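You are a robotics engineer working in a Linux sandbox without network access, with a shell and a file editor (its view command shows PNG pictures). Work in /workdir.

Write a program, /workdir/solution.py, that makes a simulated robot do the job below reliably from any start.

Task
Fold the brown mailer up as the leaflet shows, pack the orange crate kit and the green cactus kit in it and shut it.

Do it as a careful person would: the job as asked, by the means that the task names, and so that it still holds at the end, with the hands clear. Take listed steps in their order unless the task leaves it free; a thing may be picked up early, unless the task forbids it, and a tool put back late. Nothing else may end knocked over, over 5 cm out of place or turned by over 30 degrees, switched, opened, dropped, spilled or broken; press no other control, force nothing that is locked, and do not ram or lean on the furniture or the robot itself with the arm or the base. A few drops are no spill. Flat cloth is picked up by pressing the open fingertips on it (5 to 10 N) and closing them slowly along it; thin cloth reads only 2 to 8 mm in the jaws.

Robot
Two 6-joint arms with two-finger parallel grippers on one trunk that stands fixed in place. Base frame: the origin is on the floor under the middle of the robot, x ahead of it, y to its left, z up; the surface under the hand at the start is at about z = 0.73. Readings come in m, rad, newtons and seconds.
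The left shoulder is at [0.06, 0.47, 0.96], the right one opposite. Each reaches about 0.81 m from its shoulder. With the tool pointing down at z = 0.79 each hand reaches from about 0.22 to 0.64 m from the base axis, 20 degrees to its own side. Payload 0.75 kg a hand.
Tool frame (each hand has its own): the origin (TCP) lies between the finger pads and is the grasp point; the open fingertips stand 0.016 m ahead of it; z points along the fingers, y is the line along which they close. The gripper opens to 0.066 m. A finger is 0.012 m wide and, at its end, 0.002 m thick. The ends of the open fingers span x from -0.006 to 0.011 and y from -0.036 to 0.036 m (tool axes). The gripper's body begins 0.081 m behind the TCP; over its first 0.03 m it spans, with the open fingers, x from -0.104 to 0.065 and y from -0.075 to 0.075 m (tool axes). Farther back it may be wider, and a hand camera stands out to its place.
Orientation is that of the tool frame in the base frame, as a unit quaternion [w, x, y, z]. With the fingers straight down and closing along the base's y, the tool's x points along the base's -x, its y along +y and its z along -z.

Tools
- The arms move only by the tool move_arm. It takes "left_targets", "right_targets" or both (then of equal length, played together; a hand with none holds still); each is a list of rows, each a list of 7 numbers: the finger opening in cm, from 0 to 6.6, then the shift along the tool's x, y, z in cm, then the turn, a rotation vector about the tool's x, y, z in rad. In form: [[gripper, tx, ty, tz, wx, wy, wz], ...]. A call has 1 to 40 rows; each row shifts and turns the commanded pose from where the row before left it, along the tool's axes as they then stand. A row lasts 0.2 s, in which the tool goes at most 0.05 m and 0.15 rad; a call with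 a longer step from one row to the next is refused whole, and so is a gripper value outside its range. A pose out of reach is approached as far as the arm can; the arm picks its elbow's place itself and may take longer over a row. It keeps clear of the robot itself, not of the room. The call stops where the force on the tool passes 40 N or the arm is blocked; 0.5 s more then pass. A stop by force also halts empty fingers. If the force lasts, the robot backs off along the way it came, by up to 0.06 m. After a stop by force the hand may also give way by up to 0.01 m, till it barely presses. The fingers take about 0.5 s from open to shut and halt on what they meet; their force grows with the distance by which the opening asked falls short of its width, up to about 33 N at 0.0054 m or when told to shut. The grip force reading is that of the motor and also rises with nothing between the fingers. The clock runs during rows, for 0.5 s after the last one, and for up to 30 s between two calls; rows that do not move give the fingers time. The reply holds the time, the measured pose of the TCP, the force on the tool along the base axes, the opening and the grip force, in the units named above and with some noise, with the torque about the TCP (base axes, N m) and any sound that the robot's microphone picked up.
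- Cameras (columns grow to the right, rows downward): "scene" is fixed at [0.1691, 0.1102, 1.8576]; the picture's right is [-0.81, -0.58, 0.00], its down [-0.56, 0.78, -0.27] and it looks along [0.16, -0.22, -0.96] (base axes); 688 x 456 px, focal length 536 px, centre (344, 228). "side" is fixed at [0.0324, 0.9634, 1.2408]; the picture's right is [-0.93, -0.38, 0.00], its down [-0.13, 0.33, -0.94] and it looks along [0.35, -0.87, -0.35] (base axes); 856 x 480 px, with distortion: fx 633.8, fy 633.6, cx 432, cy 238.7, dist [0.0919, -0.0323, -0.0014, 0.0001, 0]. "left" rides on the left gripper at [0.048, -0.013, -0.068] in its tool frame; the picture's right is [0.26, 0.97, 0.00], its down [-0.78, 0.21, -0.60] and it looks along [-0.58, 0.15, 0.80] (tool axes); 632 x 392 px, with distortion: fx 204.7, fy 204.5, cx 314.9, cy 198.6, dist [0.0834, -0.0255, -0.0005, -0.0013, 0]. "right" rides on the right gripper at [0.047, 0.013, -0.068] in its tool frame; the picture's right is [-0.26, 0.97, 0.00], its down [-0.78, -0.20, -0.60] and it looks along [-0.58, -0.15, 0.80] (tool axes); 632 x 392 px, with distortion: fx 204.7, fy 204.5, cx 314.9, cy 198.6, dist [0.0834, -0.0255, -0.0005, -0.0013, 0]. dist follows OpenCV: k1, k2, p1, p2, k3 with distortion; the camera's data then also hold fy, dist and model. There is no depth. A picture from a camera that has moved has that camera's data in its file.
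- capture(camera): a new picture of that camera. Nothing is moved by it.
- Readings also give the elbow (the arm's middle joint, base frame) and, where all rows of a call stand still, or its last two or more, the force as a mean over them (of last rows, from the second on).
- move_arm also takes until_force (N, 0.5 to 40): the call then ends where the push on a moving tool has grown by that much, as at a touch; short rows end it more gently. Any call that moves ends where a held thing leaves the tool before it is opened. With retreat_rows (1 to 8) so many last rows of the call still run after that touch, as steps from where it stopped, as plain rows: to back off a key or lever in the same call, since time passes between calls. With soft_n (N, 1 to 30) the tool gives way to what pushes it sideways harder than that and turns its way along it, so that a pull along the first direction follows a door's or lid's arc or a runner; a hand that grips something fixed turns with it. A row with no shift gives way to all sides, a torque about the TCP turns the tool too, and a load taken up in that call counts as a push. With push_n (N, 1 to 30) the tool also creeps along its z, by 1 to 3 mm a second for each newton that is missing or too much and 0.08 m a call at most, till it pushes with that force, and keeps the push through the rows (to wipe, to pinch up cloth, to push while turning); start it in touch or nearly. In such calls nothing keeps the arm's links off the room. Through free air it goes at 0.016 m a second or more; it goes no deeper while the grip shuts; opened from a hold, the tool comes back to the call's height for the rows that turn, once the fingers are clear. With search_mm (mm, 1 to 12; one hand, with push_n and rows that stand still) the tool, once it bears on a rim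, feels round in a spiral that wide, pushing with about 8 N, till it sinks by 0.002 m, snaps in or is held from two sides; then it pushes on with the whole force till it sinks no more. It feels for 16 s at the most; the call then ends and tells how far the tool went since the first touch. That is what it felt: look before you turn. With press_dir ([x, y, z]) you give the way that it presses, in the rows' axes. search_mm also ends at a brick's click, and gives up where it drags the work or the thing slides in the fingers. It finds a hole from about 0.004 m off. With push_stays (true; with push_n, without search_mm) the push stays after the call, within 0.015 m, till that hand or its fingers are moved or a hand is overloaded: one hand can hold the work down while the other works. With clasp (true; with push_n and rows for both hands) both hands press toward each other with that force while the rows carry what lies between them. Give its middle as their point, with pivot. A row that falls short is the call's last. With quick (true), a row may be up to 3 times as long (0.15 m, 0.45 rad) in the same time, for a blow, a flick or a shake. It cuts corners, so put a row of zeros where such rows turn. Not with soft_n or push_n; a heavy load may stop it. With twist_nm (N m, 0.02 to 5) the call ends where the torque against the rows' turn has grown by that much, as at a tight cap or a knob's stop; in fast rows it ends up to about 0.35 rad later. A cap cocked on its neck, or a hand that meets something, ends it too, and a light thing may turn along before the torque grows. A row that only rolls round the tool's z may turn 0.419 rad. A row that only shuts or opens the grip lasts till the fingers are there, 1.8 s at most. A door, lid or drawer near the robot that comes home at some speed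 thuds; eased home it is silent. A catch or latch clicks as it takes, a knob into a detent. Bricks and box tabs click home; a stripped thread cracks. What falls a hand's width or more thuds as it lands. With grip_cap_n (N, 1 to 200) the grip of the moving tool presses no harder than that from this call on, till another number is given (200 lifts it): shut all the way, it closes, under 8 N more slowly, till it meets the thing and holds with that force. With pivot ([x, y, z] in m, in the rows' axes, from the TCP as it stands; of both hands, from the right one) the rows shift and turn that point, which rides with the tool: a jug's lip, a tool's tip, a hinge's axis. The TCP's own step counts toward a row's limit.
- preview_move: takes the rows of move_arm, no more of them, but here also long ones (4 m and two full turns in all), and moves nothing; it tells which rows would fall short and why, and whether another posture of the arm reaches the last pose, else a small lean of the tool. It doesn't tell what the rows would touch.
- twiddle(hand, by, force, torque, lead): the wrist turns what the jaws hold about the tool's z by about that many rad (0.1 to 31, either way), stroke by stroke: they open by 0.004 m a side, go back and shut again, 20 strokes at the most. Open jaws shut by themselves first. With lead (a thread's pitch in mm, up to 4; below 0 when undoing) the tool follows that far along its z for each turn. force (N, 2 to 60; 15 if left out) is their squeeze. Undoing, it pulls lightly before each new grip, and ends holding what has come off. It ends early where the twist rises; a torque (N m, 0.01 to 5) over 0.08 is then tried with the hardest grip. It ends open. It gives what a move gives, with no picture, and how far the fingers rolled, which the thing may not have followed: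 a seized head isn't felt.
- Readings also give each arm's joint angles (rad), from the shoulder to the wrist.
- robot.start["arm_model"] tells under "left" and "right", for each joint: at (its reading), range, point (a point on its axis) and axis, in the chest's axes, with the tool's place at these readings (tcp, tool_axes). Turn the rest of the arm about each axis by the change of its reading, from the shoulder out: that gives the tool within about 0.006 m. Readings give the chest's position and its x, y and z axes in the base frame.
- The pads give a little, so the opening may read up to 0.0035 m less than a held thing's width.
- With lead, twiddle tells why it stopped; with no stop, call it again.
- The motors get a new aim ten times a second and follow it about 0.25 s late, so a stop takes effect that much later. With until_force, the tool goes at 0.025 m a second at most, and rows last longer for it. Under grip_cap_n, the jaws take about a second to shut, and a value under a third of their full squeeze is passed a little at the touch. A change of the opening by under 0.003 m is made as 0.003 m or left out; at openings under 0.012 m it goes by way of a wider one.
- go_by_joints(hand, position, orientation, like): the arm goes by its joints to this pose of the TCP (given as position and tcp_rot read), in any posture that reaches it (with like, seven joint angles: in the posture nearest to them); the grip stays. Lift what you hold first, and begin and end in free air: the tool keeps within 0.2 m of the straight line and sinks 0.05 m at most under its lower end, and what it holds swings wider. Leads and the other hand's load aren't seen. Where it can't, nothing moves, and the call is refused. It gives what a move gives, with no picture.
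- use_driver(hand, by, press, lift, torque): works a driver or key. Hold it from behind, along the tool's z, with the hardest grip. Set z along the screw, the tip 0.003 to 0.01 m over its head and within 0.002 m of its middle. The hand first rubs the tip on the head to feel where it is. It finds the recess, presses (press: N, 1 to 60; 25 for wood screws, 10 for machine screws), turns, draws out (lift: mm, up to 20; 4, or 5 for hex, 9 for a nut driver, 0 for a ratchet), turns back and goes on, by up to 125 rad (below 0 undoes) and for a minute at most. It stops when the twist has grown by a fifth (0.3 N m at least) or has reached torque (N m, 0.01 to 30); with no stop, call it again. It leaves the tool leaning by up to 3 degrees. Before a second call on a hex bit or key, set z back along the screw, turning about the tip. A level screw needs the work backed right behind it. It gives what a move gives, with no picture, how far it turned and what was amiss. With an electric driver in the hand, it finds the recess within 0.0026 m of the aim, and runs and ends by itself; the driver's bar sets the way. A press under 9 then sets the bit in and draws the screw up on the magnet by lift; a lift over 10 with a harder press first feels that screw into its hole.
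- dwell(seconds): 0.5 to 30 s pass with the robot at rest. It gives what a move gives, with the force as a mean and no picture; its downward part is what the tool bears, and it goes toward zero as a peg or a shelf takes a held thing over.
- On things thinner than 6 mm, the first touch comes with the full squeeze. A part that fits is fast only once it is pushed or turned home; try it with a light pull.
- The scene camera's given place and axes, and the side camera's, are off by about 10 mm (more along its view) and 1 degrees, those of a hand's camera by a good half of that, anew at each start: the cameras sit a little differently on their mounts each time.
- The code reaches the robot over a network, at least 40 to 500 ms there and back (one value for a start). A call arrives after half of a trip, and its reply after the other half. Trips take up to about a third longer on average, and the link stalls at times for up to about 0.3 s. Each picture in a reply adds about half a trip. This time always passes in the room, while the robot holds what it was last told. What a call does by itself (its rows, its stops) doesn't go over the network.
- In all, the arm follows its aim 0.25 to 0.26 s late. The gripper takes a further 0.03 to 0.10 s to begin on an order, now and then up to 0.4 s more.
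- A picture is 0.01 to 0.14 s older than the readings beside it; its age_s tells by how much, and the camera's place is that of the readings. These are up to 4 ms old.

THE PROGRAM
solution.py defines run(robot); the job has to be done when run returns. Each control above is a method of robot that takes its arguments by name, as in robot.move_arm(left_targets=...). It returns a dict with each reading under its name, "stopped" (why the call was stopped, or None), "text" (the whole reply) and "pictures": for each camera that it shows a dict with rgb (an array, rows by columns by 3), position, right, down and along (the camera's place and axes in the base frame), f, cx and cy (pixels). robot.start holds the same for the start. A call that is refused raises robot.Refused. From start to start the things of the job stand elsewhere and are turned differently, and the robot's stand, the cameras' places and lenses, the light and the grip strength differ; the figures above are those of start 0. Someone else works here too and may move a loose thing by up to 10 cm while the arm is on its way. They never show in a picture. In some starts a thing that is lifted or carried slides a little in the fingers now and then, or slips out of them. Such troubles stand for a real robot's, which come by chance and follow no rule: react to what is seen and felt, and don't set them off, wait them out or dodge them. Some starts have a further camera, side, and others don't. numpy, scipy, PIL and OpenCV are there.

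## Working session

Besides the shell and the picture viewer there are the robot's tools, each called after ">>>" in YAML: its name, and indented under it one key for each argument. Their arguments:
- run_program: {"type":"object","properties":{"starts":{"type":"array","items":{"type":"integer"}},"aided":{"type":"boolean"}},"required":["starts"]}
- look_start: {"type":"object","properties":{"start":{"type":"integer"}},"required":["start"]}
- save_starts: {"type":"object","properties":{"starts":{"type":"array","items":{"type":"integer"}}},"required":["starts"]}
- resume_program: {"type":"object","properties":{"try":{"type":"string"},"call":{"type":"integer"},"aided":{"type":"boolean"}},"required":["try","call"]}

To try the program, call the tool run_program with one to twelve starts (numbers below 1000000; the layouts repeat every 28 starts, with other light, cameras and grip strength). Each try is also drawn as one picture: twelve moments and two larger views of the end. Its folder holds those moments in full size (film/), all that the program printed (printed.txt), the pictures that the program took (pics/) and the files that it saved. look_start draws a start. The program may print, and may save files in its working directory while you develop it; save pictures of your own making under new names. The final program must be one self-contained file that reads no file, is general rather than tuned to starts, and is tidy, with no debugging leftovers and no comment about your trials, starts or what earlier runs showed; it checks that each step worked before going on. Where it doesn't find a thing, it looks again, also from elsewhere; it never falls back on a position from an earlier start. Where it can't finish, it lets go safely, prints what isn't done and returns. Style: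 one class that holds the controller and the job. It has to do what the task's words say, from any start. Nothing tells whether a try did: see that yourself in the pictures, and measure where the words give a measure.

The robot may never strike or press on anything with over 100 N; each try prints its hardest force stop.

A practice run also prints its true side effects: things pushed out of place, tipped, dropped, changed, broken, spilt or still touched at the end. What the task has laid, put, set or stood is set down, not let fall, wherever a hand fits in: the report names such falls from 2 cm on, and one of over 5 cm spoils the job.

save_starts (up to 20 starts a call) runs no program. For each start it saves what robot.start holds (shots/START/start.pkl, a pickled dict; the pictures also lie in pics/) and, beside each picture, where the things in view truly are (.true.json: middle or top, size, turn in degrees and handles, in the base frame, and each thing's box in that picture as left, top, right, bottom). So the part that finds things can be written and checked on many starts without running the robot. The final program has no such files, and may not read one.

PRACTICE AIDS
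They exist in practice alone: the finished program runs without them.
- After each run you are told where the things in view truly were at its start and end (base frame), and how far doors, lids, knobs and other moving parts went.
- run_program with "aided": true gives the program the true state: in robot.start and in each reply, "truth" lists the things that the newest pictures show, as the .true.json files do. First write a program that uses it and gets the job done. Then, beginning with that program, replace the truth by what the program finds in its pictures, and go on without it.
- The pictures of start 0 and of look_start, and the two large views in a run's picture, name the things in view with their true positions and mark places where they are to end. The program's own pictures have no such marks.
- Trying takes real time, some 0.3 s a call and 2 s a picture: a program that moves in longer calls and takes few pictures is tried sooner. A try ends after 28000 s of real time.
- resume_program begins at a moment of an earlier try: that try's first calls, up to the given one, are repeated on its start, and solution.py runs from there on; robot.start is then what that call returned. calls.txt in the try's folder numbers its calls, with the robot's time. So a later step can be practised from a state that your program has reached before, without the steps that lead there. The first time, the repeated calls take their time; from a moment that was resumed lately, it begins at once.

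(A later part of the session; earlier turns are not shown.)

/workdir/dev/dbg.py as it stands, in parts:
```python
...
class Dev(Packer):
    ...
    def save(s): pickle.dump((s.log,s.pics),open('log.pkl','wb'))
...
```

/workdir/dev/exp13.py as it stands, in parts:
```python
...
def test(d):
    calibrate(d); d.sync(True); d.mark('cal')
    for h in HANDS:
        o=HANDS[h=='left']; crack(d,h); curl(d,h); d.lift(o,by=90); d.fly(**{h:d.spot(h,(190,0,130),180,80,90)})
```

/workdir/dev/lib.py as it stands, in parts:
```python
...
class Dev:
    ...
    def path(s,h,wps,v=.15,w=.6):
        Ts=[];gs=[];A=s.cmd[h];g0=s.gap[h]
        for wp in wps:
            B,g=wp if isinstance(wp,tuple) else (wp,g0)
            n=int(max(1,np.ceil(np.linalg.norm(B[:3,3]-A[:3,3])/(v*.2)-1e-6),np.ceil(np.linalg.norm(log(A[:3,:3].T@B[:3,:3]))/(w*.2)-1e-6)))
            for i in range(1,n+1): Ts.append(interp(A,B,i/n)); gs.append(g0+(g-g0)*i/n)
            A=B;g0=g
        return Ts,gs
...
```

```bash
cd /workdir; cat > solution.py <<'E'
import sys; sys.path.insert(0,'/workdir/dev')
from dbg import *
import exp13 as X
def run(robot):
    d=Dev(robot)
    try: X.test(d)
    except RuntimeError: pass
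    finally: d.save()
E
cat src/a_base.py src/b_mailer.py src/l_init.py src/m_motion.py src/o_hands.py dev/dbg.py
```

```text
import cv2
import numpy as np
from scipy.spatial.transform import Rotation

inv = np.linalg.inv
norm = np.linalg.norm
rad = np.radians

HANDS = ("left", "right")
SIDE = {"left": -1, "right": 1}      # which end of the mailer a hand works at
TABLE = 0.73

# The arm: link lengths, and how its soft joints give and stick.
UPPER_ARM, FOREARM, HAND, UPPER_ARM_BEND = 0.3058, 0.3, 0.1998, 0.1974
FINGERTIP = np.array([0.003, 0.0, 0.0163])                      # from the TCP
GIVE = 1 / np.array([43.0, 265.0, 227.0, 78.0, 37.0, 10.4])     # rad per N m
STICK = np.array([5.5, 11.0, 9.0, 0.0, 4.0, 0.0]) / 1000        # rad
OPEN = 0.066


def rot(vector):
    return cv2.Rodrigues(np.array(vector, float))[0]


def rotvec(matrix):
    return Rotation.from_matrix(matrix).as_rotvec()


def turn(axis, degrees):
    """Rotation about x, y or z (axis 0, 1 or 2)."""
    return rot(np.eye(3)[axis] * rad(degrees))


def facing(azimuth, slope, roll):
    """A tool that points toward an azimuth and down by a slope. At roll 0 its camera is underneath."""
    return turn(2, azimuth) @ turn(1, 90 + slope) @ turn(2, roll)


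def pose(position=(0, 0, 0), rotation=np.eye(3)):
    result = np.eye(4)
    result[:3, :3], result[:3, 3] = rotation, position
    return result


def nudge(six):
    return pose(six[:3], rot(six[3:]))


def apply(frame, points):
    return np.asarray(points) @ frame[:3, :3].T + frame[:3, 3]


def shifted(frame, by):
    return pose(frame[:3, 3] + by, frame[:3, :3])


def between(a, b, share):
    swing = rotvec(a[:3, :3].T @ b[:3, :3])
    return pose(a[:3, 3] + share * (b - a)[:3, 3], a[:3, :3] @ rot(share * swing))


def apart(a, b):
    """Distance and angle between two poses."""
    return norm((b - a)[:3, 3]), norm(rotvec(a[:3, :3].T @ b[:3, :3]))


def unit(vector):
    return np.asarray(vector, float) / norm(vector)


def mm(*values):
    return np.array(values, float) / 1000


def wrap(angle):
    return (angle + np.pi) % (2 * np.pi) - np.pi


def forward(q):
    """Pose of the fingertips' middle, from the shoulder, and its position Jacobian."""
    waist = rot([0, 0, q[0]])
    elbow = waist @ rot([0, q[1] + UPPER_ARM_BEND, 0]) @ [0, 0, UPPER_ARM]
    fore = waist @ rot([0, q[1] + q[2], 0])
    wrist = elbow + fore[:, 2] * FOREARM
    rolled = fore @ rot([0, 0, q[3]])
    tool = rolled @ rot([0, q[4], 0]) @ rot([0, 0, q[5]])
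    tip = wrist + tool @ (FINGERTIP + [0, 0, HAND])
    axes = [waist[:, 2], waist[:, 1], waist[:, 1], fore[:, 2], rolled[:, 1], tool[:, 2]]
    levers = tip - np.array([np.zeros(3), np.zeros(3), elbow, wrist, wrist, wrist])
    return pose(tip, tool), np.cross(axes, levers).T


def inverse(tip, near=None):
    """Joint angles that give this fingertip pose: the wrist bent forward, or as near to `near` as can be."""
    tool = tip[:3, :3]
    wrist = tip[:3, 3] - tool @ (FINGERTIP + [0, 0, HAND])
    cosine = (wrist @ wrist - UPPER_ARM ** 2 - FOREARM ** 2) / (2 * UPPER_ARM * FOREARM)
    bend = np.arccos(np.clip(cosine, -1, 1))
    lean = np.arctan2(norm(wrist[:2]), wrist[2]) - np.arctan2(
        FOREARM * np.sin(bend), UPPER_ARM + FOREARM * np.cos(bend))
    waist = np.arctan2(wrist[1], wrist[0])
    m = (rot([0, 0, waist]) @ rot([0, lean + bend, 0])).T @ tool
    angles = np.array([np.arctan2(m[1, 2], m[0, 2]), np.arccos(np.clip(m[2, 2], -1, 1)),
                       np.arctan2(m[2, 1], -m[2, 0])])
    flipped = wrap(angles * [1, -1, 1] + [np.pi, 0, np.pi])
    best = angles if near is None else min(angles, flipped, key=lambda a: np.abs(a - near[3:]).sum())
    return np.r_[waist, lean - UPPER_ARM_BEND, bend + UPPER_ARM_BEND, best]
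# The mailer's own frame lies under the middle of its floor: x to the right, y to the lid.
# A panel: the panel it hangs on, a point and the axis of its crease, its outline in the flat blank (mm).
def mirrored(half):
    return half + [(-x, y) for x, y in half[::-1]]


def make_panels():
    panels = {
        "floor": (None, (0, 0), (0, 0), mirrored([(88, -56.5), (88, 56.5)])),
        "front": ("floor", (0, -56.5), (-1, 0),
                  mirrored([(3, -109.5), (8, -112), (11, -120), (85, -120), (85, -56.5)])),
        "back": ("floor", (0, 56.5), (1, 0), mirrored([(85, 56.5), (85, 119.5)])),
        "lid": ("back", (0, 119.5), (1, 0), mirrored([(76.5, 119.5), (76.5, 229.5)])),
        "tuck": ("lid", (0, 229.5), (1, 0),
                 mirrored([(73, 229.5), (73, 264), (71, 274), (66, 280), (60, 284), (51, 286)])),
    }
    ear = [(85, 59.5), (134, 59.5), (138, 64), (138, 101), (113, 115), (85, 117)]
    wing = [(76.5, 122), (90, 124), (100, 130), (112, 142), (122, 154), (132, 169), (132, 203), (76.5, 222)]
    for hand, side in SIDE.items():
        for name, parent, outline in (
                ("outer", "floor", [(88, -57), (151, -57), (151, 57), (88, 57)]),
                ("top", hand + " outer", [(151, -53.5), (158, -53.5), (158, 53.5), (151, 53.5)]),
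                ("inner", hand + " top", [(158, -53.5), (220, -50.5), (220, 50.5), (158, 53.5)]),
                ("front ear", "front", [(x, -y) for x, y in ear]),
                ("back ear", "back", ear),
                ("wing", "lid", wing)):
            panels[f"{hand} {name}"] = (parent, (side * outline[0][0], 0), (0, -side),
                                        [(side * x, y) for x, y in outline])
    return panels


PANELS = make_panels()
CARD = 0.003


def own(hand, name):
    """A panel's full name: of a pair, the one on this hand's side."""
    return name if name in PANELS else f"{hand} {name}"


def panel_frames(fold):
    """For each panel, the map from the flat blank to where the crease angles (degrees) put it."""
    frames = {}
    for name, (parent, point, axis, _) in PANELS.items():
        crease = mm(*point, 1.5)
        swing = pose(crease, rot(np.r_[axis, 0] * rad(fold.get(name, 0)))) @ pose(-crease)
        frames[name] = frames[parent] @ swing if parent else np.eye(4)
    return frames


def folded(name, point, fold):
    """Where a point of a panel (mm, in the flat blank) goes with these crease angles."""
    return apply(panel_frames(fold)[name], np.divide(point, 1000)) * 1000


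def corners(name, height=CARD):
    outline = np.array(PANELS[name][3]) / 1000
    return np.c_[outline, np.full(len(outline), height)]


# The flat blank as it looks from above, on a grid.
CELL = 0.0015
GRID = np.dstack(np.meshgrid(np.arange(-170, 171) * CELL, np.arange(-100, 214) * CELL, CARD))


def painted(outlines):
    """Share of each grid cell that these outlines (mm) cover."""
    fine = 4
    image = np.zeros((GRID.shape[0] * fine, GRID.shape[1] * fine), np.uint8)
    for outline in outlines:
        cells = (np.array(outline) / 1000 - GRID[0, 0, :2]) / CELL
        cv2.fillPoly(image, [np.round((cells * fine + (fine - 1) / 2) * 16).astype(np.int32)], 255, shift=4)
    return cv2.resize(image, GRID.shape[1::-1], interpolation=cv2.INTER_AREA).astype(np.float32) / 255


def blur(image, sigma):
    return cv2.GaussianBlur(image, (0, 0), sigma)


def make_template():
    """Pinkness and brightness of the blank: card is pinker than wood, creases and slots are dark."""
    def bar(x0, x1, y0, y1):
        return [(x0, y0), (x1, y0), (x1, y1), (x0, y1)]

    creases = [bar(-half, half, y - 2, y + 2) for half, y in ((88, -56.5), (88, 56.5), (77, 119.5), (73, 229.5))]
    slots, slits = [], []
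    for s in (-1, 1):
        creases += [bar(s * x - 2, s * x + 2, y0, y1) for x, y0, y1 in (
            (88, -57, 57), (151, -55, 55), (158, -54, 54), (85, 59, 118), (85, -118, -59), (76.5, 122, 222))]
        for t in (-1, 1):
            slots.append(bar(s * 78.7, s * 83.3, t * 18, t * 42))
            slits.append(bar(s * 86, s * 135, t * 57.3, t * 59.2))
    card = painted([panel[3] for panel in PANELS.values()] + slits)
    crease = blur(painted(creases), 1)
    return card + 0.5 * crease, -0.12 * crease - 0.5 * painted(slots + slits)


TEMPLATE = make_template()
class Init:
    def __init__(self, robot):
        self.robot = robot
        self.heard = ""
        self.state = np.zeros(len(SPREAD))
        self.spread = np.diag(SPREAD ** 2)
        self.fold = {}
        self.setup_arms()
class Motion:
    def setup_arms(self):
        self.readings = self.robot.start
        model = self.readings["arm_model"]
        self.shoulder = {h: pose(np.add(self.readings["chest position"], model[h]["point"][1])) for h in HANDS}
        self.joints = {}
        self.trail = {h: np.array([STICK, -STICK]) for h in HANDS}    # behind the aim, either way
        self.way = {h: np.zeros(6) for h in HANDS}
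        self.note(self.readings)
        self.aim = {h: self.read_tcp(h) for h in HANDS}
        self.goal = {h: (self.tip(h), OPEN, np.zeros(3)) for h in HANDS}
        self.planned = dict(self.joints)

    def note(self, reply):
        self.readings = reply
        for h in HANDS:
            self.joints[h] = inverse(inv(self.shoulder[h]) @ self.read_tcp(h) @ pose(FINGERTIP),
                                     np.delete(reply[h + "_joint angles"], 2))

    def read_tcp(self, hand):
        w, x, y, z = self.readings[hand + "_tcp_rot"]
        return pose(self.readings[hand + "_position"], Rotation.from_quat([x, y, z, w]).as_matrix())

    def tip(self, hand, joints=None, state=None):
        """Where the fingertips' middle truly is."""
        offset, stand, _ = (self.state if state is None else state)[PART[hand]].reshape(3, 6)
        return self.shoulder[hand] @ nudge(stand) @ forward((self.joints[hand] if joints is None else joints) + offset)[0]

    def sampled(self, hand, keys, speed, spin):
        """The way through the key frames (pose, opening, force), cut into rows."""
        rows, last = [], self.goal[hand]
        for key in keys:
            key = key if isinstance(key, tuple) else (key,)
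            frame = key[0]
            gap = key[1] if len(key) > 1 and key[1] is not None else last[1]
            force = np.array(key[2], float) if len(key) > 2 else np.zeros(3)
            distance, angle = apart(last[0], frame)
            count = int(np.ceil(max(distance / speed / 0.2, angle / spin / 0.2, norm(force - last[2]) / 8, 0.5)))
            for share in np.arange(1, count + 1) / count:
                rows.append((between(last[0], frame, share), last[1] + share * (gap - last[1]),
                             last[2] + share * (force - last[2])))
            last = (frame, gap, force)
        return rows

    def aims(self, hand, rows):
        """What to command so that the soft, sticking joints follow these rows."""
        shoulder, q, way = self.shoulder[hand], self.planned[hand], self.way[hand]
        offset, stand, _ = self.state[PART[hand]].reshape(3, 6)
        for frame, gap, force in rows:
            wanted = inverse(inv(shoulder @ nudge(stand)) @ frame, q + offset) - offset
            load = GIVE * (forward(wanted)[1].T @ force)
            way = np.clip(way + wrap(wanted - q) / 0.002, -1, 1)
            q = wanted
            up, down = self.trail[hand]
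            trail = (up + down) / 2 + way * (up - down) / 2
            yield shoulder @ forward(q + load + trail)[0] @ pose(-FINGERTIP), gap, q, way

    def move(self, speed=0.2, spin=0.65, rest=0, free=False, grip=None, **paths):
        """Plays the hands' paths together. Returns whether they were played in full."""
        rows = {h: self.sampled(h, p if isinstance(p, list) else [p], speed, spin) for h, p in paths.items()}
        count = max(map(len, rows.values())) + rest
        plans = {h: list(self.aims(h, r + r[-1:] * (count - len(r)))) for h, r in rows.items()}
        table = {h: [] for h in plans}
        for i in range(count):
            sizes = [apart(self.aim[h], plans[h][i][0]) for h in plans]
            parts = int(np.ceil(max(max(d / 0.049, a / 0.148, 0.5) for d, a in sizes)))
            for h in plans:
                start, (end, gap, self.planned[h], self.way[h]) = self.aim[h], plans[h][i]
                for share in np.arange(1, parts + 1) / parts:
                    here = between(start, end, share)
                    step = inv(self.aim[h]) @ here
                    table[h].append(np.r_[np.clip(gap * 100, 0, 6.6), step[:3, 3] * 100, rotvec(step[:3, :3])].tolist())
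                    self.aim[h] = here
        for h in plans:
            self.goal[h] = rows[h][-1]
        whole, options = True, {} if grip is None else {"grip_cap_n": grip}
        for i in range(0, len(next(iter(table.values()))), 40):
            reply = self.robot.move_arm(**{h + "_targets": t[i:i + 40] for h, t in table.items()}, **options)
            self.note(reply)
            self.heard += reply["text"]
            if reply["stopped"] or "short" in reply["text"] or "out of reach" in reply["text"]:
                whole = False
                break
        if not whole:
            for h in HANDS if reply["stopped"] else plans:
                self.aim[h], self.planned[h] = self.read_tcp(h), self.joints[h]
                self.goal[h] = (self.tip(h), self.goal[h][1], np.zeros(3))
        elif free:
            for h in plans:
                _, _, q, way = plans[h][-1]
                error = np.clip(wrap(q - self.joints[h]), -0.01, 0.01) * (STICK > 0)
                self.trail[h] += 0.35 * error * np.array([way > 0.9, way < -0.9])
        return whole
class Hands:
    def spot(self, hand, point, azimuth=180, slope=90, roll=90):
        """A fingertip pose in the mailer's frame (mm, degrees), given for the right hand, mirrored for the left."""
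        mirror = np.diag([SIDE[hand], 1, 1])
        return self.mailer() @ pose(mirror @ mm(*point), mirror @ facing(azimuth, slope, roll) @ np.diag([1, SIDE[hand], 1]))

    def toward(self, hand, vector):
        """A direction in the mailer's frame, given for the right hand, in base axes."""
        return self.mailer()[:3, :3] @ np.multiply(vector, [SIDE[hand], 1, 1])

    def route(self, hand, frames):
        """These poses, with more between them so that the wrist's joints turn evenly and it never passes straight."""
        back = inv(self.shoulder[hand])
        last = self.goal[hand][0]
        q = inverse(back @ last, self.planned[hand])
        for frame in frames:
            end = inverse(back @ frame)
            count = int(np.abs(end - q)[3:].max() / 0.4) + 1
            for share in np.arange(1, count) / count:
                here, joints = back @ between(last, frame, share), q + share * (end - q)
                for _ in range(6):
                    here[:3, :3] = between(here, forward(joints)[0], 0.6)[:3, :3]
                    joints[:3] = inverse(here)[:3]
                yield self.shoulder[hand] @ pose(here[:3, 3], forward(joints)[0][:3, :3])
            yield frame
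            last, q = frame, end

    def fly(self, gap=None, **goals):
        """A move through free air."""
        paths = {h: [(frame, gap) for frame in self.route(h, g if isinstance(g, list) else [g])]
                 for h, g in goals.items()}
        return self.move(speed=0.24, spin=0.72, free=True, **paths)

    def hold(self, hand, frame, force=16):
        """Presses the shut fingers on the card."""
        self.fly(gap=0, **{hand: shifted(frame, mm(0, 0, 25))})
        return self.move(speed=0.06, **{hand: [frame, (frame, 0, [0, 0, -force])]})

    def lift(self, *hands, by=60):
        """Takes the force off, then rises."""
        return self.move(speed=0.15, **{h: [self.goal[h][0], shifted(self.goal[h][0], mm(0, 0, by))] for h in hands})

    def drag(self, hand, by):
        """Slides the mailer under the hand that holds it."""
        frame, gap, force = self.goal[hand]
        start, end = self.tip(hand), shifted(frame, by)
        pull = force - 0.4 * force[2] * unit(by)
        self.move(speed=0.1, **{hand: [(frame, gap, pull), (end, gap, pull), (end, gap, force)]})
        self.state[PART["mailer"]][:2] += (self.tip(hand) - start)[:2, 3]
        self.doubt(0.004, 2)

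    def on(self, hand, name, point, change):
        """Where a point of a panel (mm, in the flat blank) goes if some creases change; all as for the right hand."""
        mirror = np.array([SIDE[hand], 1, 1])
        fold = self.fold | {own(hand, key): angle for key, angle in change.items()}
        return folded(own(hand, name), point * mirror, fold) * mirror

    def swinger(self, hand, name, place, roll, slope=79, pitch=0):
        """Makes key frames that put the outer pad's tip under a panel, at a radius and angle about its crease."""
        _, point, axis, _ = PANELS[own("right", name)]
        out = np.array([-axis[1], axis[0], 0])
        crease = np.r_[point + place * np.abs(axis), 0]
        azimuth = np.degrees(np.arctan2(-out[1], -out[0]))

        def key(radius, angle, height=0.0, push=0.0, gap=OPEN):
            root, tip = self.on(hand, name, crease + np.outer([0, radius], out), {name: angle})
            frame = self.spot(hand, tip + [0, 0, height], azimuth, slope, roll) @ pose(rotation=turn(1, pitch))
            across = frame[:3, 1] * np.sign(frame[2, 1])
            return shifted(frame, across * gap / 2), gap, self.toward(hand, push * unit(root - tip))
        return key

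    def pry(self, hand, holder, key, reach, degrees, squeeze=9):
        """Lifts a flat panel by its edge: the pad stands on the table, presses on the edge and swings up with it."""
        self.fly(gap=OPEN, **{hand: key(reach + 6, 0, 25)[0]})
        self.move(speed=0.04, **{hand: [key(reach + 6, 0, -2.5), key(reach + 1, 0, -2.5)]})
        frame, gap, force = self.goal[holder]

        def braced(*keys):
            return {hand: list(keys), holder: [(frame, gap, force - 0.8 * k[2] * [1, 1, 0]) for k in keys]}

        self.move(**braced(*[key(reach, 0, -2, push) for push in np.linspace(0, squeeze, 4)[1:]]))
        self.probe("pressed")
        self.move(**braced(*[key(reach, angle, 0, squeeze) for angle in np.linspace(5, degrees, int(degrees / 6))]))
        self.probe("pried")
        self.move(**braced(key(reach, degrees), key(reach + 10, degrees, 4), key(reach + 20, degrees, 8)))

    def probe(self, tag):
        pass
import pickle,os,glob,time
from core import *
import core
np.set_printoptions(precision=1,suppress=True,linewidth=170)
class Spy:
    def __init__(s,robot,dev): s._r=robot; s._d=dev; s.start=robot.start; s.Refused=robot.Refused
    def __getattr__(s,n):
        f=getattr(s._r,n)
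        def g(**k):
            r=f(**k); s._d.spy(n,k,r); return r
        return g
def start_no(): return int(os.getcwd().split('start')[-1].split('_')[0])
class Dev(Packer):
    def __init__(s,robot):
        s.out=open('log.txt','w'); s.truth={}; s.seen={}; s.log=[]; s.pics={}; s.ncall=0; s.tagname=''
        s.spy('start',{},robot.start); Packer.__init__(s,Spy(robot,s))
    def p(s,*a): print(*a,file=s.out,flush=True)
    def spy(s,n,k,r):
        if n!='start': s.ncall+=1
        if 'truth' in r:
            s.seen={t['name'].replace('brown mailer ',''):t for t in r['truth']}; s.truth.update(s.seen)
        if r.get('stopped'): s.p('   STOPPED',r['stopped'][:110])
        for l in r.get('text','').split('\n'):
            if any(w in l for w in('sound','heard','short','click','reach')): s.p('   TEXT',l[:200])
        if n=='capture':
            c=k['camera']; p=r['pictures'][c]; name=f'{len(s.pics):02d}{s.tagname}_{c}'
            s.pics[name]=dict(p,truth=r.get('truth'),alltruth=dict(s.truth),joints={h:s.joints[h].copy() for h in HANDS},state=s.state.copy(),spread=s.spread.copy(),fold=dict(s.fold),tcp={h:s.read_tcp(h) for h in HANDS},gaps={h:s.readings[h+'_finger_gap'] for h in HANDS},shoulder=s.shoulder)
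            cv2.imwrite(f'p_{name}.png',p['rgb'][:,:,::-1])
        else: s.log.append({a:b for a,b in r.items() if a not in('pictures','text','arm_model')})
    def pic(s,c,tag=''):
        s.tagname=tag; p=s.robot.capture(camera=c)['pictures'][c]; s.tagname=''; return p
    def save(s): pickle.dump((s.log,s.pics),open('log.pkl','wb'))
    def angles(s):
        return ' '.join(f"{''.join(w[0] for w in n.split()) if ' ' in n else n}={t['now']:.0f}" for n,t in sorted(s.seen.items()) if 'now' in t and abs(t['now'])>.5)
    def true_box(s):
        t=s.truth['brown mailer']; return pose([*t['centre'][:2],.73],turn(2,t['yaw']))
    def q(s,tag=''):
        m=s.truth.get('brown mailer',{}); s.p(f"{s.ncall} {s.readings['clock']:.0f}s",tag,'|',*m.get('centre',[]),m.get('yaw'),m.get('tilt'),s.angles())
    def err(s,h):
        T=s.tip(h);G=s.goal[h][0]; return f"{h[0]} e{(T-G)[:3,3]*1000} r{np.degrees(rotvec(T[:3,:3]@G[:3,:3].T))} F{np.array(s.readings[h+'_ft_force'])}"
    SKIP=('robot','out','log','pics','readings','truth','seen')
    def mark(s,name):
        pickle.dump({k:v for k,v in s.__dict__.items() if k not in s.SKIP}|{'truth':s.truth},open(f'ck_{name}.pkl','wb')); s.p(f'CHECKPOINT {name} call {s.ncall} clock {s.readings["clock"]}')
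    def load(s,run,name):
        f=glob.glob(f'/workdir/runs/{run}*/ck_{name}.pkl'); assert len(f)==1,f
        t=s.truth; s.__dict__.update(pickle.load(open(f[0],'rb'))); s.truth.update(t); s.note(s.readings)
def lean(az,el,roll=0):
    """tool pointing toward azimuth az, el below level; roll 0: hand camera underneath/behind, rail level"""
    return turn(2,az)@turn(1,90+el)@turn(2,roll)
def _probe(s,tag): s.q(tag); s.p('     ',s.err('left'),'|',s.err('right'))
Dev.probe=_probe
def _dwell(s,t): s.note(s.robot.dwell(seconds=t))
Dev.dwell=_dwell
def _sync(s,reset=False):
    """stand-in for a look: moves the estimate by what the box has truly moved"""
    m=s.truth['brown mailer']; t=np.array([*m['centre'][:2],rad(m['yaw'])])
    if reset: s.gauge=s.state[-3:]-t; s.gauge[2]=0
    else: s.state[-3:]=t+s.gauge
Dev.sync=_sync
LONG={'front':'front wall','back':'back wall','lid':'lid','tuck':'tuck flap'}
for h in HANDS: LONG.update({f'{h} outer':f'{h} outer wall',f'{h} top':f'{h} wall top',f'{h} inner':f'{h} inner wall',f'{h} wing':f'{h} lid wing',f'{h} front ear':f'{h} front ear',f'{h} back ear':f'{h} back ear'})
def _readfold(s,*names):
    for n in names or LONG:
        if LONG[n] in s.truth: s.fold[n]=s.truth[LONG[n]]['now']
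Dev.readfold=_readfold
```

>>> run_program:
  starts: [49,77]
  aided: true

```text
start 49: the program ran to its end; ended at 95 s after 69 calls; force stops 1, the hardest at 40 N; side effects: none; picture: runs/043_start49/film.png
truly, at the start (base frame, m): brown mailer middle [0.297, -0.045, 0.731], turned -93.0 degrees; orange crate kit middle [0.491, 0.193, 0.738], turned -96.0 degrees; brown mailer inside top [0.301, -0.046, 0.733], turned -93.0 degrees; green cactus kit middle [0.346, 0.296, 0.739], turned -103.0 degrees; pink-potted cactus middle [0.43, 0.365, 0.753], turned -81.0 degrees; blue-potted cactus middle [0.49, 0.365, 0.745], turned -63.0 degrees; yellow-potted cactus middle [0.49, 0.425, 0.747], turned -72.0 degrees; red-potted cactus middle [0.43, 0.425, 0.745], turned -90.0 degrees; white-potted cactus middle [0.55, 0.365, 0.749], turned -45.0 degrees; black-potted cactus middle [0.55, 0.425, 0.753], turned -54.0 degrees; bare slate base middle [0.487, 0.55, 0.738], turned -90.0 degrees; brown mailer front wall middle [0.209, -0.04, 0.731], turned to 0.0 degrees (shut 90.0, open 0.0); brown mailer right outer wall middle [0.29, -0.165, 0.731], turned to -0.0 degrees (shut 90.0, open 0.0); brown mailer back wall middle [0.385, -0.051, 0.731], turned to -0.0 degrees (shut 90.0, open 0.0); brown mailer right front ear middle [0.204, -0.15, 0.731], turned to -0.0 degrees (shut 90.0, open 0.0); brown mailer right wall top middle [0.288, -0.2, 0.731], turned to 0.0 degrees (shut 90.0, open 0.0)
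truly, at the end (base frame, m): brown mailer middle [0.298, -0.041, 0.731], turned -94.0 degrees; orange crate kit middle [0.491, 0.193, 0.738], turned -96.0 degrees; brown mailer inside top [0.302, -0.041, 0.733], turned -94.0 degrees; green cactus kit middle [0.346, 0.296, 0.739], turned -103.0 degrees; brown mailer front wall middle [0.21, -0.035, 0.732], turned to 0.6 degrees (shut 90.0, open 0.0); brown mailer right inner wall middle [0.286, -0.23, 0.732], turned to -0.0 degrees (shut 90.0, open 0.0); brown mailer back wall middle [0.386, -0.046, 0.732], turned to 0.0 degrees (shut 90.0, open 0.0); brown mailer right wall top middle [0.288, -0.196, 0.732], turned to -0.0 degrees (shut 90.0, open 0.0); brown mailer left outer wall middle [0.305, 0.079, 0.732], turned to 0.2 degrees (shut 90.0, open 0.0); brown mailer right outer wall middle [0.29, -0.161, 0.732], turned to 0.0 degrees (shut 90.0, open 0.0); brown mailer left front ear middle [0.218, 0.074, 0.732], turned to 0.1 degrees (shut 90.0, open 0.0); brown mailer left back ear middle [0.391, 0.063, 0.732], turned to 0.2 degrees (shut 90.0, open 0.0); brown mailer left wall top middle [0.308, 0.114, 0.732], turned to 0.2 degrees (shut 90.0, open 0.0); brown mailer right front ear middle [0.205, -0.145, 0.732], turned to 0.2 degrees (shut 90.0, open 0.0); brown mailer right back ear middle [0.378, -0.156, 0.732], turned to 0.2 degrees (shut 90.0, open 0.0); brown mailer left inner wall middle [0.31, 0.148, 0.732], turned to 0.3 degrees (shut 90.0, open 0.0)
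truly, parts that move: brown mailer front wall turns from 90 (shut) to 0 (open) degrees: 0 at the start, 0 to 0.6 on the way, 0.6 at the end; brown mailer right outer wall turns from 90 (shut) to 0 (open) degrees: -0 at the start, -0 to 0.3 on the way, 0 at the end; brown mailer back wall turns from 90 (shut) to 0 (open) degrees: -0 at the start, -0 to -0 on the way, 0 at the end; brown mailer right front ear turns from 90 (shut) to 0 (open) degrees: -0 at the start, -0 to 0.2 on the way, 0.2 at the end; brown mailer right wall top turns from 90 (shut) to 0 (open) degrees: 0 at the start, 0 to 0 on the way, -0 at the end; brown mailer left outer wall turns from 90 (shut) to 0 (open) degrees: -0 at the start, -0 to 8.4 on the way, 0.2 at the end; brown mailer left wall top turns from 90 (shut) to 0 (open) degrees: 0 at the start, -0.3 to 8.5 on the way, 0.2 at the end; brown mailer right inner wall turns from 90 (shut) to 0 (open) degrees: 0 at the start, 0 to 0 on the way, -0 at the end

start 77: the program ran to its end; ended at 91 s after 69 calls; force stops 0; side effects: none; picture: runs/043_start77/film.png
truly, at the start (base frame, m): brown mailer middle [0.297, -0.045, 0.731], turned -93.0 degrees; orange crate kit middle [0.491, 0.193, 0.738], turned -96.0 degrees; brown mailer inside top [0.301, -0.046, 0.733], turned -93.0 degrees; green cactus kit middle [0.346, 0.296, 0.739], turned -103.0 degrees; brown mailer front wall middle [0.209, -0.04, 0.731], turned to 0.0 degrees (shut 90.0, open 0.0); brown mailer back wall middle [0.385, -0.051, 0.731], turned to -0.0 degrees (shut 90.0, open 0.0); brown mailer left outer wall middle [0.304, 0.074, 0.731], turned to -0.0 degrees (shut 90.0, open 0.0); brown mailer right outer wall middle [0.29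, -0.165, 0.731], turned to -0.0 degrees (shut 90.0, open 0.0); brown mailer left front ear middle [0.217, 0.07, 0.731], turned to -0.0 degrees (shut 90.0, open 0.0); brown mailer right front ear middle [0.204, -0.15, 0.731], turned to -0.0 degrees (shut 90.0, open 0.0); brown mailer left inner wall middle [0.308, 0.143, 0.731], turned to 0.0 degrees (shut 90.0, open 0.0); brown mailer left back ear middle [0.39, 0.059, 0.731], turned to 0.0 degrees (shut 90.0, open 0.0); brown mailer right back ear middle [0.377, -0.16, 0.731], turned to 0.0 degrees (shut 90.0, open 0.0); brown mailer left wall top middle [0.306, 0.109, 0.731], turned to 0.0 degrees (shut 90.0, open 0.0); brown mailer right wall top middle [0.288, -0.2, 0.731], turned to 0.0 degrees (shut 90.0, open 0.0); brown mailer lid middle [0.471, -0.056, 0.731], turned to -0.0 degrees (shut 90.0, open 0.0)
truly, at the end (base frame, m): brown mailer middle [0.297, -0.045, 0.732], turned -93.0 degrees; orange crate kit middle [0.491, 0.193, 0.738], turned -96.0 degrees; brown mailer inside top [0.301, -0.045, 0.733], turned -93.0 degrees; green cactus kit middle [0.346, 0.296, 0.739], turned -103.0 degrees; brown mailer right inner wall middle [0.287, -0.211, 0.767], turned to 1.4 degrees (shut 90.0, open 0.0); brown mailer front wall middle [0.209, -0.04, 0.732], turned to 0.5 degrees (shut 90.0, open 0.0); brown mailer back wall middle [0.385, -0.05, 0.732], turned to 0.0 degrees (shut 90.0, open 0.0); brown mailer right wall top middle [0.287, -0.198, 0.736], turned to 64.2 degrees (shut 90.0, open 0.0); brown mailer left outer wall middle [0.304, 0.075, 0.732], turned to 0.7 degrees (shut 90.0, open 0.0); brown mailer left front ear middle [0.217, 0.07, 0.732], turned to -0.0 degrees (shut 90.0, open 0.0);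 brown mailer right outer wall middle [0.289, -0.165, 0.732], turned to 0.7 degrees (shut 90.0, open 0.0); brown mailer left inner wall middle [0.307, 0.12, 0.767], turned to 1.4 degrees (shut 90.0, open 0.0); brown mailer left back ear middle [0.39, 0.059, 0.732], turned to 0.0 degrees (shut 90.0, open 0.0); brown mailer left wall top middle [0.306, 0.107, 0.736], turned to 65.8 degrees (shut 90.0, open 0.0); brown mailer right front ear middle [0.204, -0.15, 0.732], turned to 0.0 degrees (shut 90.0, open 0.0); brown mailer right back ear middle [0.377, -0.16, 0.732], turned to 0.0 degrees (shut 90.0, open 0.0)
truly, parts that move: brown mailer front wall turns from 90 (shut) to 0 (open) degrees: 0 at the start, 0 to 0.5 on the way, 0.5 at the end; brown mailer back wall turns from 90 (shut) to 0 (open) degrees: -0 at the start, -0 to -0 on the way, 0 at the end; brown mailer left outer wall turns from 90 (shut) to 0 (open) degrees: -0 at the start, -0 to 12.5 on the way, 0.7 at the end; brown mailer right outer wall turns from 90 (shut) to 0 (open) degrees: -0 at the start, -0 to 10.4 on the way, 0.7 at the end; brown mailer left front ear turns from 90 (shut) to 0 (open) degrees: -0 at the start, -0 to -0 on the way, -0 at the end; brown mailer right front ear turns from 90 (shut) to 0 (open) degrees: -0 at the start, -0 to -0 on the way, 0 at the end; brown mailer left inner wall turns from 90 (shut) to 0 (open) degrees: 0 at the start, -1.1 to 14.7 on the way, 1.4 at the end; brown mailer left back ear turns from 90 (shut) to 0 (open) degrees: 0 at the start, 0 to 0 on the way, 0 at the end
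```

```bash
cd /workdir; for s in 49 77; do dev/L 43 $s | sed -E 's/ (lid|tf|low|rlw|lbe|lfe|llw)=[-0-9]+//g' | cut -c1-200; done
```

```text
calib [63.5 79.2 62.6 77.1 53.4 69.4 49.6 77.9 57. 74.8 24.1 79.5] [295.4 -49.2 -1630.1]
calib [63.6 79.1 62.5 78.1 53.2 69.5 50.2 78. 56.4 74.6 19.9 79.5] [295.6 -48.7 -1631.2]
CHECKPOINT cal call 25 clock 27.1
31 43s pressed g65.9 f0.2 l e[2.6 -1.9 1.6] F[-4.2 17.1 6.9] | 0.297 -0.045 -93.0 0 fw=1
32 44s lift g65.9 f0.4 l e[2.4 -2.5 -0.2] F[3.2 7.9 -5.8] | 0.297 -0.045 -93.0 0 fw=1 liw=6 lwt=6
33 45s lift g65.9 f0.1 l e[2.1 -2.5 0.8] F[0.6 4. -5.1] | 0.297 -0.045 -93.0 0 fw=1 liw=8 lwt=8
34 46s lift g65.9 f0.1 l e[-1. -8.9 1.9] F[0.5 -0.5 -5.] | 0.297 -0.045 -93.0 0 fw=1
35 47s push g65.9 f0.0 l e[-0.4 -7.9 2.7] F[-0.8 2.3 -2.9] | 0.297 -0.045 -93.0 0 fw=1
36 48s push g65.9 f0.0 l e[-1.7 -7. 1.4] F[-4.5 7.3 2.3] | 0.297 -0.045 -93.0 0 fw=1
37 49s push g65.9 f0.0 l e[-2.4 -7. 1.4] F[-3.5 7.7 1.7] | 0.297 -0.045 -93.0 0 fw=1
38 50s push g65.9 f0.0 l e[-2.9 -7.3 1.5] F[-4.3 6.6 1.9] | 0.297 -0.045 -93.0 0 fw=1
39 52s released | 0.297 -0.045 -93.0 0 fw=1
41 54s curl l e[2. -4.8 2.1] F[0.4 1.3 -5.7] g65.9 | 0.297 -0.045 -93.0 0 fw=1
42 56s curl l e[-0.4 -4.9 2.1] F[1.4 0.8 -6.] g53.1 | 0.297 -0.045 -93.0 0 fw=1
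43 57s curl l e[-0.4 4.5 -2.8] F[-2.1 1.3 2.1] g33.0 | 0.297 -0.045 -93.0 0 fw=1
44 59s curl l e[1.9 3.4 -3.5] F[1.4 -2.6 3.1] g26.0 | 0.297 -0.045 -93.0 0 fw=1
45 60s L | 0.297 -0.045 -93.0 0 fw=1
 STOPPED stopped in row 2 (right hand): the force on the tool passed its limit at 40 N (the readings are from after the
53 74s pressed g65.7 f0.1 r e[0. 0. 0.] F[-1.6 -1.1 -0.1] | 0.297 -0.047 -93.0 0 fw=1
54 75s lift g65.9 f0.1 r e[-1.9 13.2 3.3] F[1.7 -0.7 -6.] | 0.297 -0.043 -94.0 0 fw=1
55 76s lift g65.9 f0.1 r e[-4. 8. 1.3] F[-2.2 0. -6.3] | 0.297 -0.043 -94.0 0 fw=1
56 78s lift g65.9 f0.0 r e[-1.1 6.2 1.1] F[0.7 -1.1 -5.3] | 0.297 -0.043 -94.0 0 fw=1
57 78s push g65.9 f0.1 r e[-1.6 6.1 0.6] F[0.7 -0.6 -4.8] | 0.297 -0.043 -94.0 0 fw=1
58 79s push g65.9 f0.1 r e[-1.6 6.4 1.1] F[-3.4 -4.9 0.8] | 0.297 -0.043 -94.0 0 fw=1
59 80s push g65.9 f0.0 r e[-2.6 5.7 -1.3] F[-3.2 -5.2 1.3] | 0.297 -0.043 -94.0 0 fw=1
60 81s push g65.9 f0.0 r e[-2.3 5.2 -1.2] F[-3.9 -5.6 1.1] | 0.297 -0.043 -94.0 0 fw=1
61 83s released | 0.297 -0.042 -94.0 0 fw=1
63 86s curl r e[-0.9 3.4 0.7] F[0.1 -1.5 -6.1] g65.9 | 0.297 -0.041 -94.0 0 fw=1
64 87s curl r e[-0.9 2.2 0.1] F[1.2 0.4 -5.3] g53.1 | 0.297 -0.041 -94.0 0 fw=1
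65 89s curl r e[-0.9 -2.1 -4.] F[-0.9 2. 2.] g34.0 | 0.297 -0.041 -94.0 0 fw=1
66 90s curl r e[-0.4 -1.7 -2.6] F[-0.2 2.1 3.2] g26.0 | 0.297 -0.041 -94.0 0 fw=1
67 92s L | 0.297 -0.041 -94.0 0 fw=1
calib [49.2 71.4 36.7 39.6 43.1 51.5 47. 55. 46.8 58.6 13.7 60.] [293.5 -46.9 -1634.9]
calib [49.2 71.4 37.2 39.7 43.3 51.5 46.9 55. 47.1 58.6 13.2 60.] [293.5 -47.3 -1635.3]
CHECKPOINT cal call 25 clock 25.1
31 41s pressed g66.0 f0.3 l e[1.2 -1.9 2.3] F[-1.9 15.3 12.5] | 0.297 -0.046 -93.0 0 
32 42s lift g66.0 f0.3 l e[0.6 -2.5 0.7] F[5. 6.6 -5.4] | 0.297 -0.046 -93.0 0 liw=7 lwt=6
33 43s lift g66.0 f0.1 l e[0.9 -2.2 -0.1] F[1.5 4.3 -6.2] | 0.297 -0.046 -93.0 0 liw=9 lwt=9
34 44s lift g66.0 f0.0 l e[0.3 -2.8 1.1] F[1.3 5. -5.1] | 0.297 -0.046 -93.0 0 liw=14 lwt=16
35 45s push g66.0 f0.0 l e[0.1 -3.7 2.1] F[-1.2 6.4 -2.] | 0.297 -0.046 -93.0 0 liw=15 lwt=22
36 46s push g66.0 f0.0 l e[0.4 -3.5 1.5] F[-3.6 10.3 3.4] | 0.297 -0.046 -93.0 0 liw=15 lwt=32
37 47s push g66.0 f0.0 l e[-0.3 -4. 0.6] F[-3. 9.8 2.7] | 0.297 -0.046 -93.0 0 liw=15 lwt=44
38 48s push g66.0 f0.0 l e[-0. -5.9 0.8] F[-4.9 9.8 4.3] | 0.297 -0.046 -93.0 0 liw=15 lwt=57
39 49s released | 0.297 -0.046 -93.0 0 liw=-1 lwt=24
41 52s curl l e[0.5 -3.3 1.8] F[1.1 1.7 -5.8] g66.0 | 0.297 -0.046 -93.0 0 liw=5 lwt=40
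42 53s curl l e[1.3 -0.7 -0.6] F[-3.8 9.4 3.] g46.9 | 0.297 -0.046 -93.0 0 liw=11 lwt=58
43 54s curl l e[1.8 2.9 -1.] F[0.6 0.1 4.7] g33.3 | 0.297 -0.046 -93.0 0 liw=12 lwt=91
44 56s curl l e[2.1 3.1 -3.3] F[-0.5 -0.2 4.3] g26.5 | 0.297 -0.046 -93.0 0 liw=10 lwt=132
45 58s L | 0.297 -0.046 -93.0 0 liw=1 lwt=66
53 71s pressed g66.0 f0.9 r e[-0.8 2.4 2.6] F[-3.1 -15.3 7.1] | 0.297 -0.045 -93.0 0 liw=1 lwt=66
54 72s lift g66.0 f1.2 r e[-1. 2.2 -3.1] F[3.8 -10.9 -7.1] | 0.297 -0.045 -93.0 0 liw=1 lwt=66 riw=1 row=4 rwt=1
55 73s lift g66.0 f1.0 r e[-0.7 3.3 -0.2] F[0.2 -6.9 -5.6] | 0.297 -0.045 -93.0 0 liw=1 lwt=66 riw=10 row=5 rwt=11
56 74s lift g66.0 f0.5 r e[-0.7 4.6 0.9] F[0.6 -4.6 -5.3] | 0.297 -0.045 -93.0 0 liw=1 lwt=66 riw=15 row=10 rwt=19
57 75s push g66.0 f1.0 r e[-0.6 3.9 1.4] F[0.2 -4.9 -5.5] | 0.297 -0.045 -93.0 0 liw=1 lwt=66 riw=15 row=10 rwt=23
58 76s push g66.0 f1.3 r e[-0.8 6.5 3.3] F[-2.9 -8.3 2.1] | 0.297 -0.045 -93.0 0 liw=1 lwt=66 riw=15 row=7 rwt=36
59 77s push g65.6 f0.1 r e[-3.3 10.3 2.6] F[-4.3 -5.1 1.] | 0.297 -0.045 -93.0 0 liw=1 lwt=66 riw=-2 rwt=14
60 78s push g65.6 f0.1 r e[-2.3 8.9 1.6] F[-3.8 -5.3 1.8] | 0.297 -0.045 -93.0 0 liw=1 lwt=66 riw=-2 rwt=14
61 80s released | 0.297 -0.045 -93.0 0 liw=1 lwt=66 riw=-2 rwt=14
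63 82s curl r e[-0.3 2.5 -0.1] F[0.2 -4.1 -5.] g66.0 | 0.297 -0.045 -93.0 0 liw=1 lwt=66 riw=7 rwt=30
64 84s curl r e[-0.2 3. 1.3] F[1.1 -2.8 -5.4] g49.6 | 0.297 -0.045 -93.0 0 liw=1 lwt=66 riw=12 row=8 rwt=50
65 85s curl r e[-0.4 0.4 0.8] F[1.5 -0.5 3.7] g33.7 | 0.297 -0.045 -93.0 0 liw=1 lwt=66 riw=12 row=10 rwt=87
66 86s curl r e[0.5 -1.6 0.6] F[0.2 -0.3 4.4] g25.8 | 0.297 -0.045 -93.0 0 liw=1 lwt=66 riw=10 row=7 rwt=129
67 88s L | 0.297 -0.045 -93.0 0 liw=1 lwt=66 riw=1 row=1 rwt=64
```

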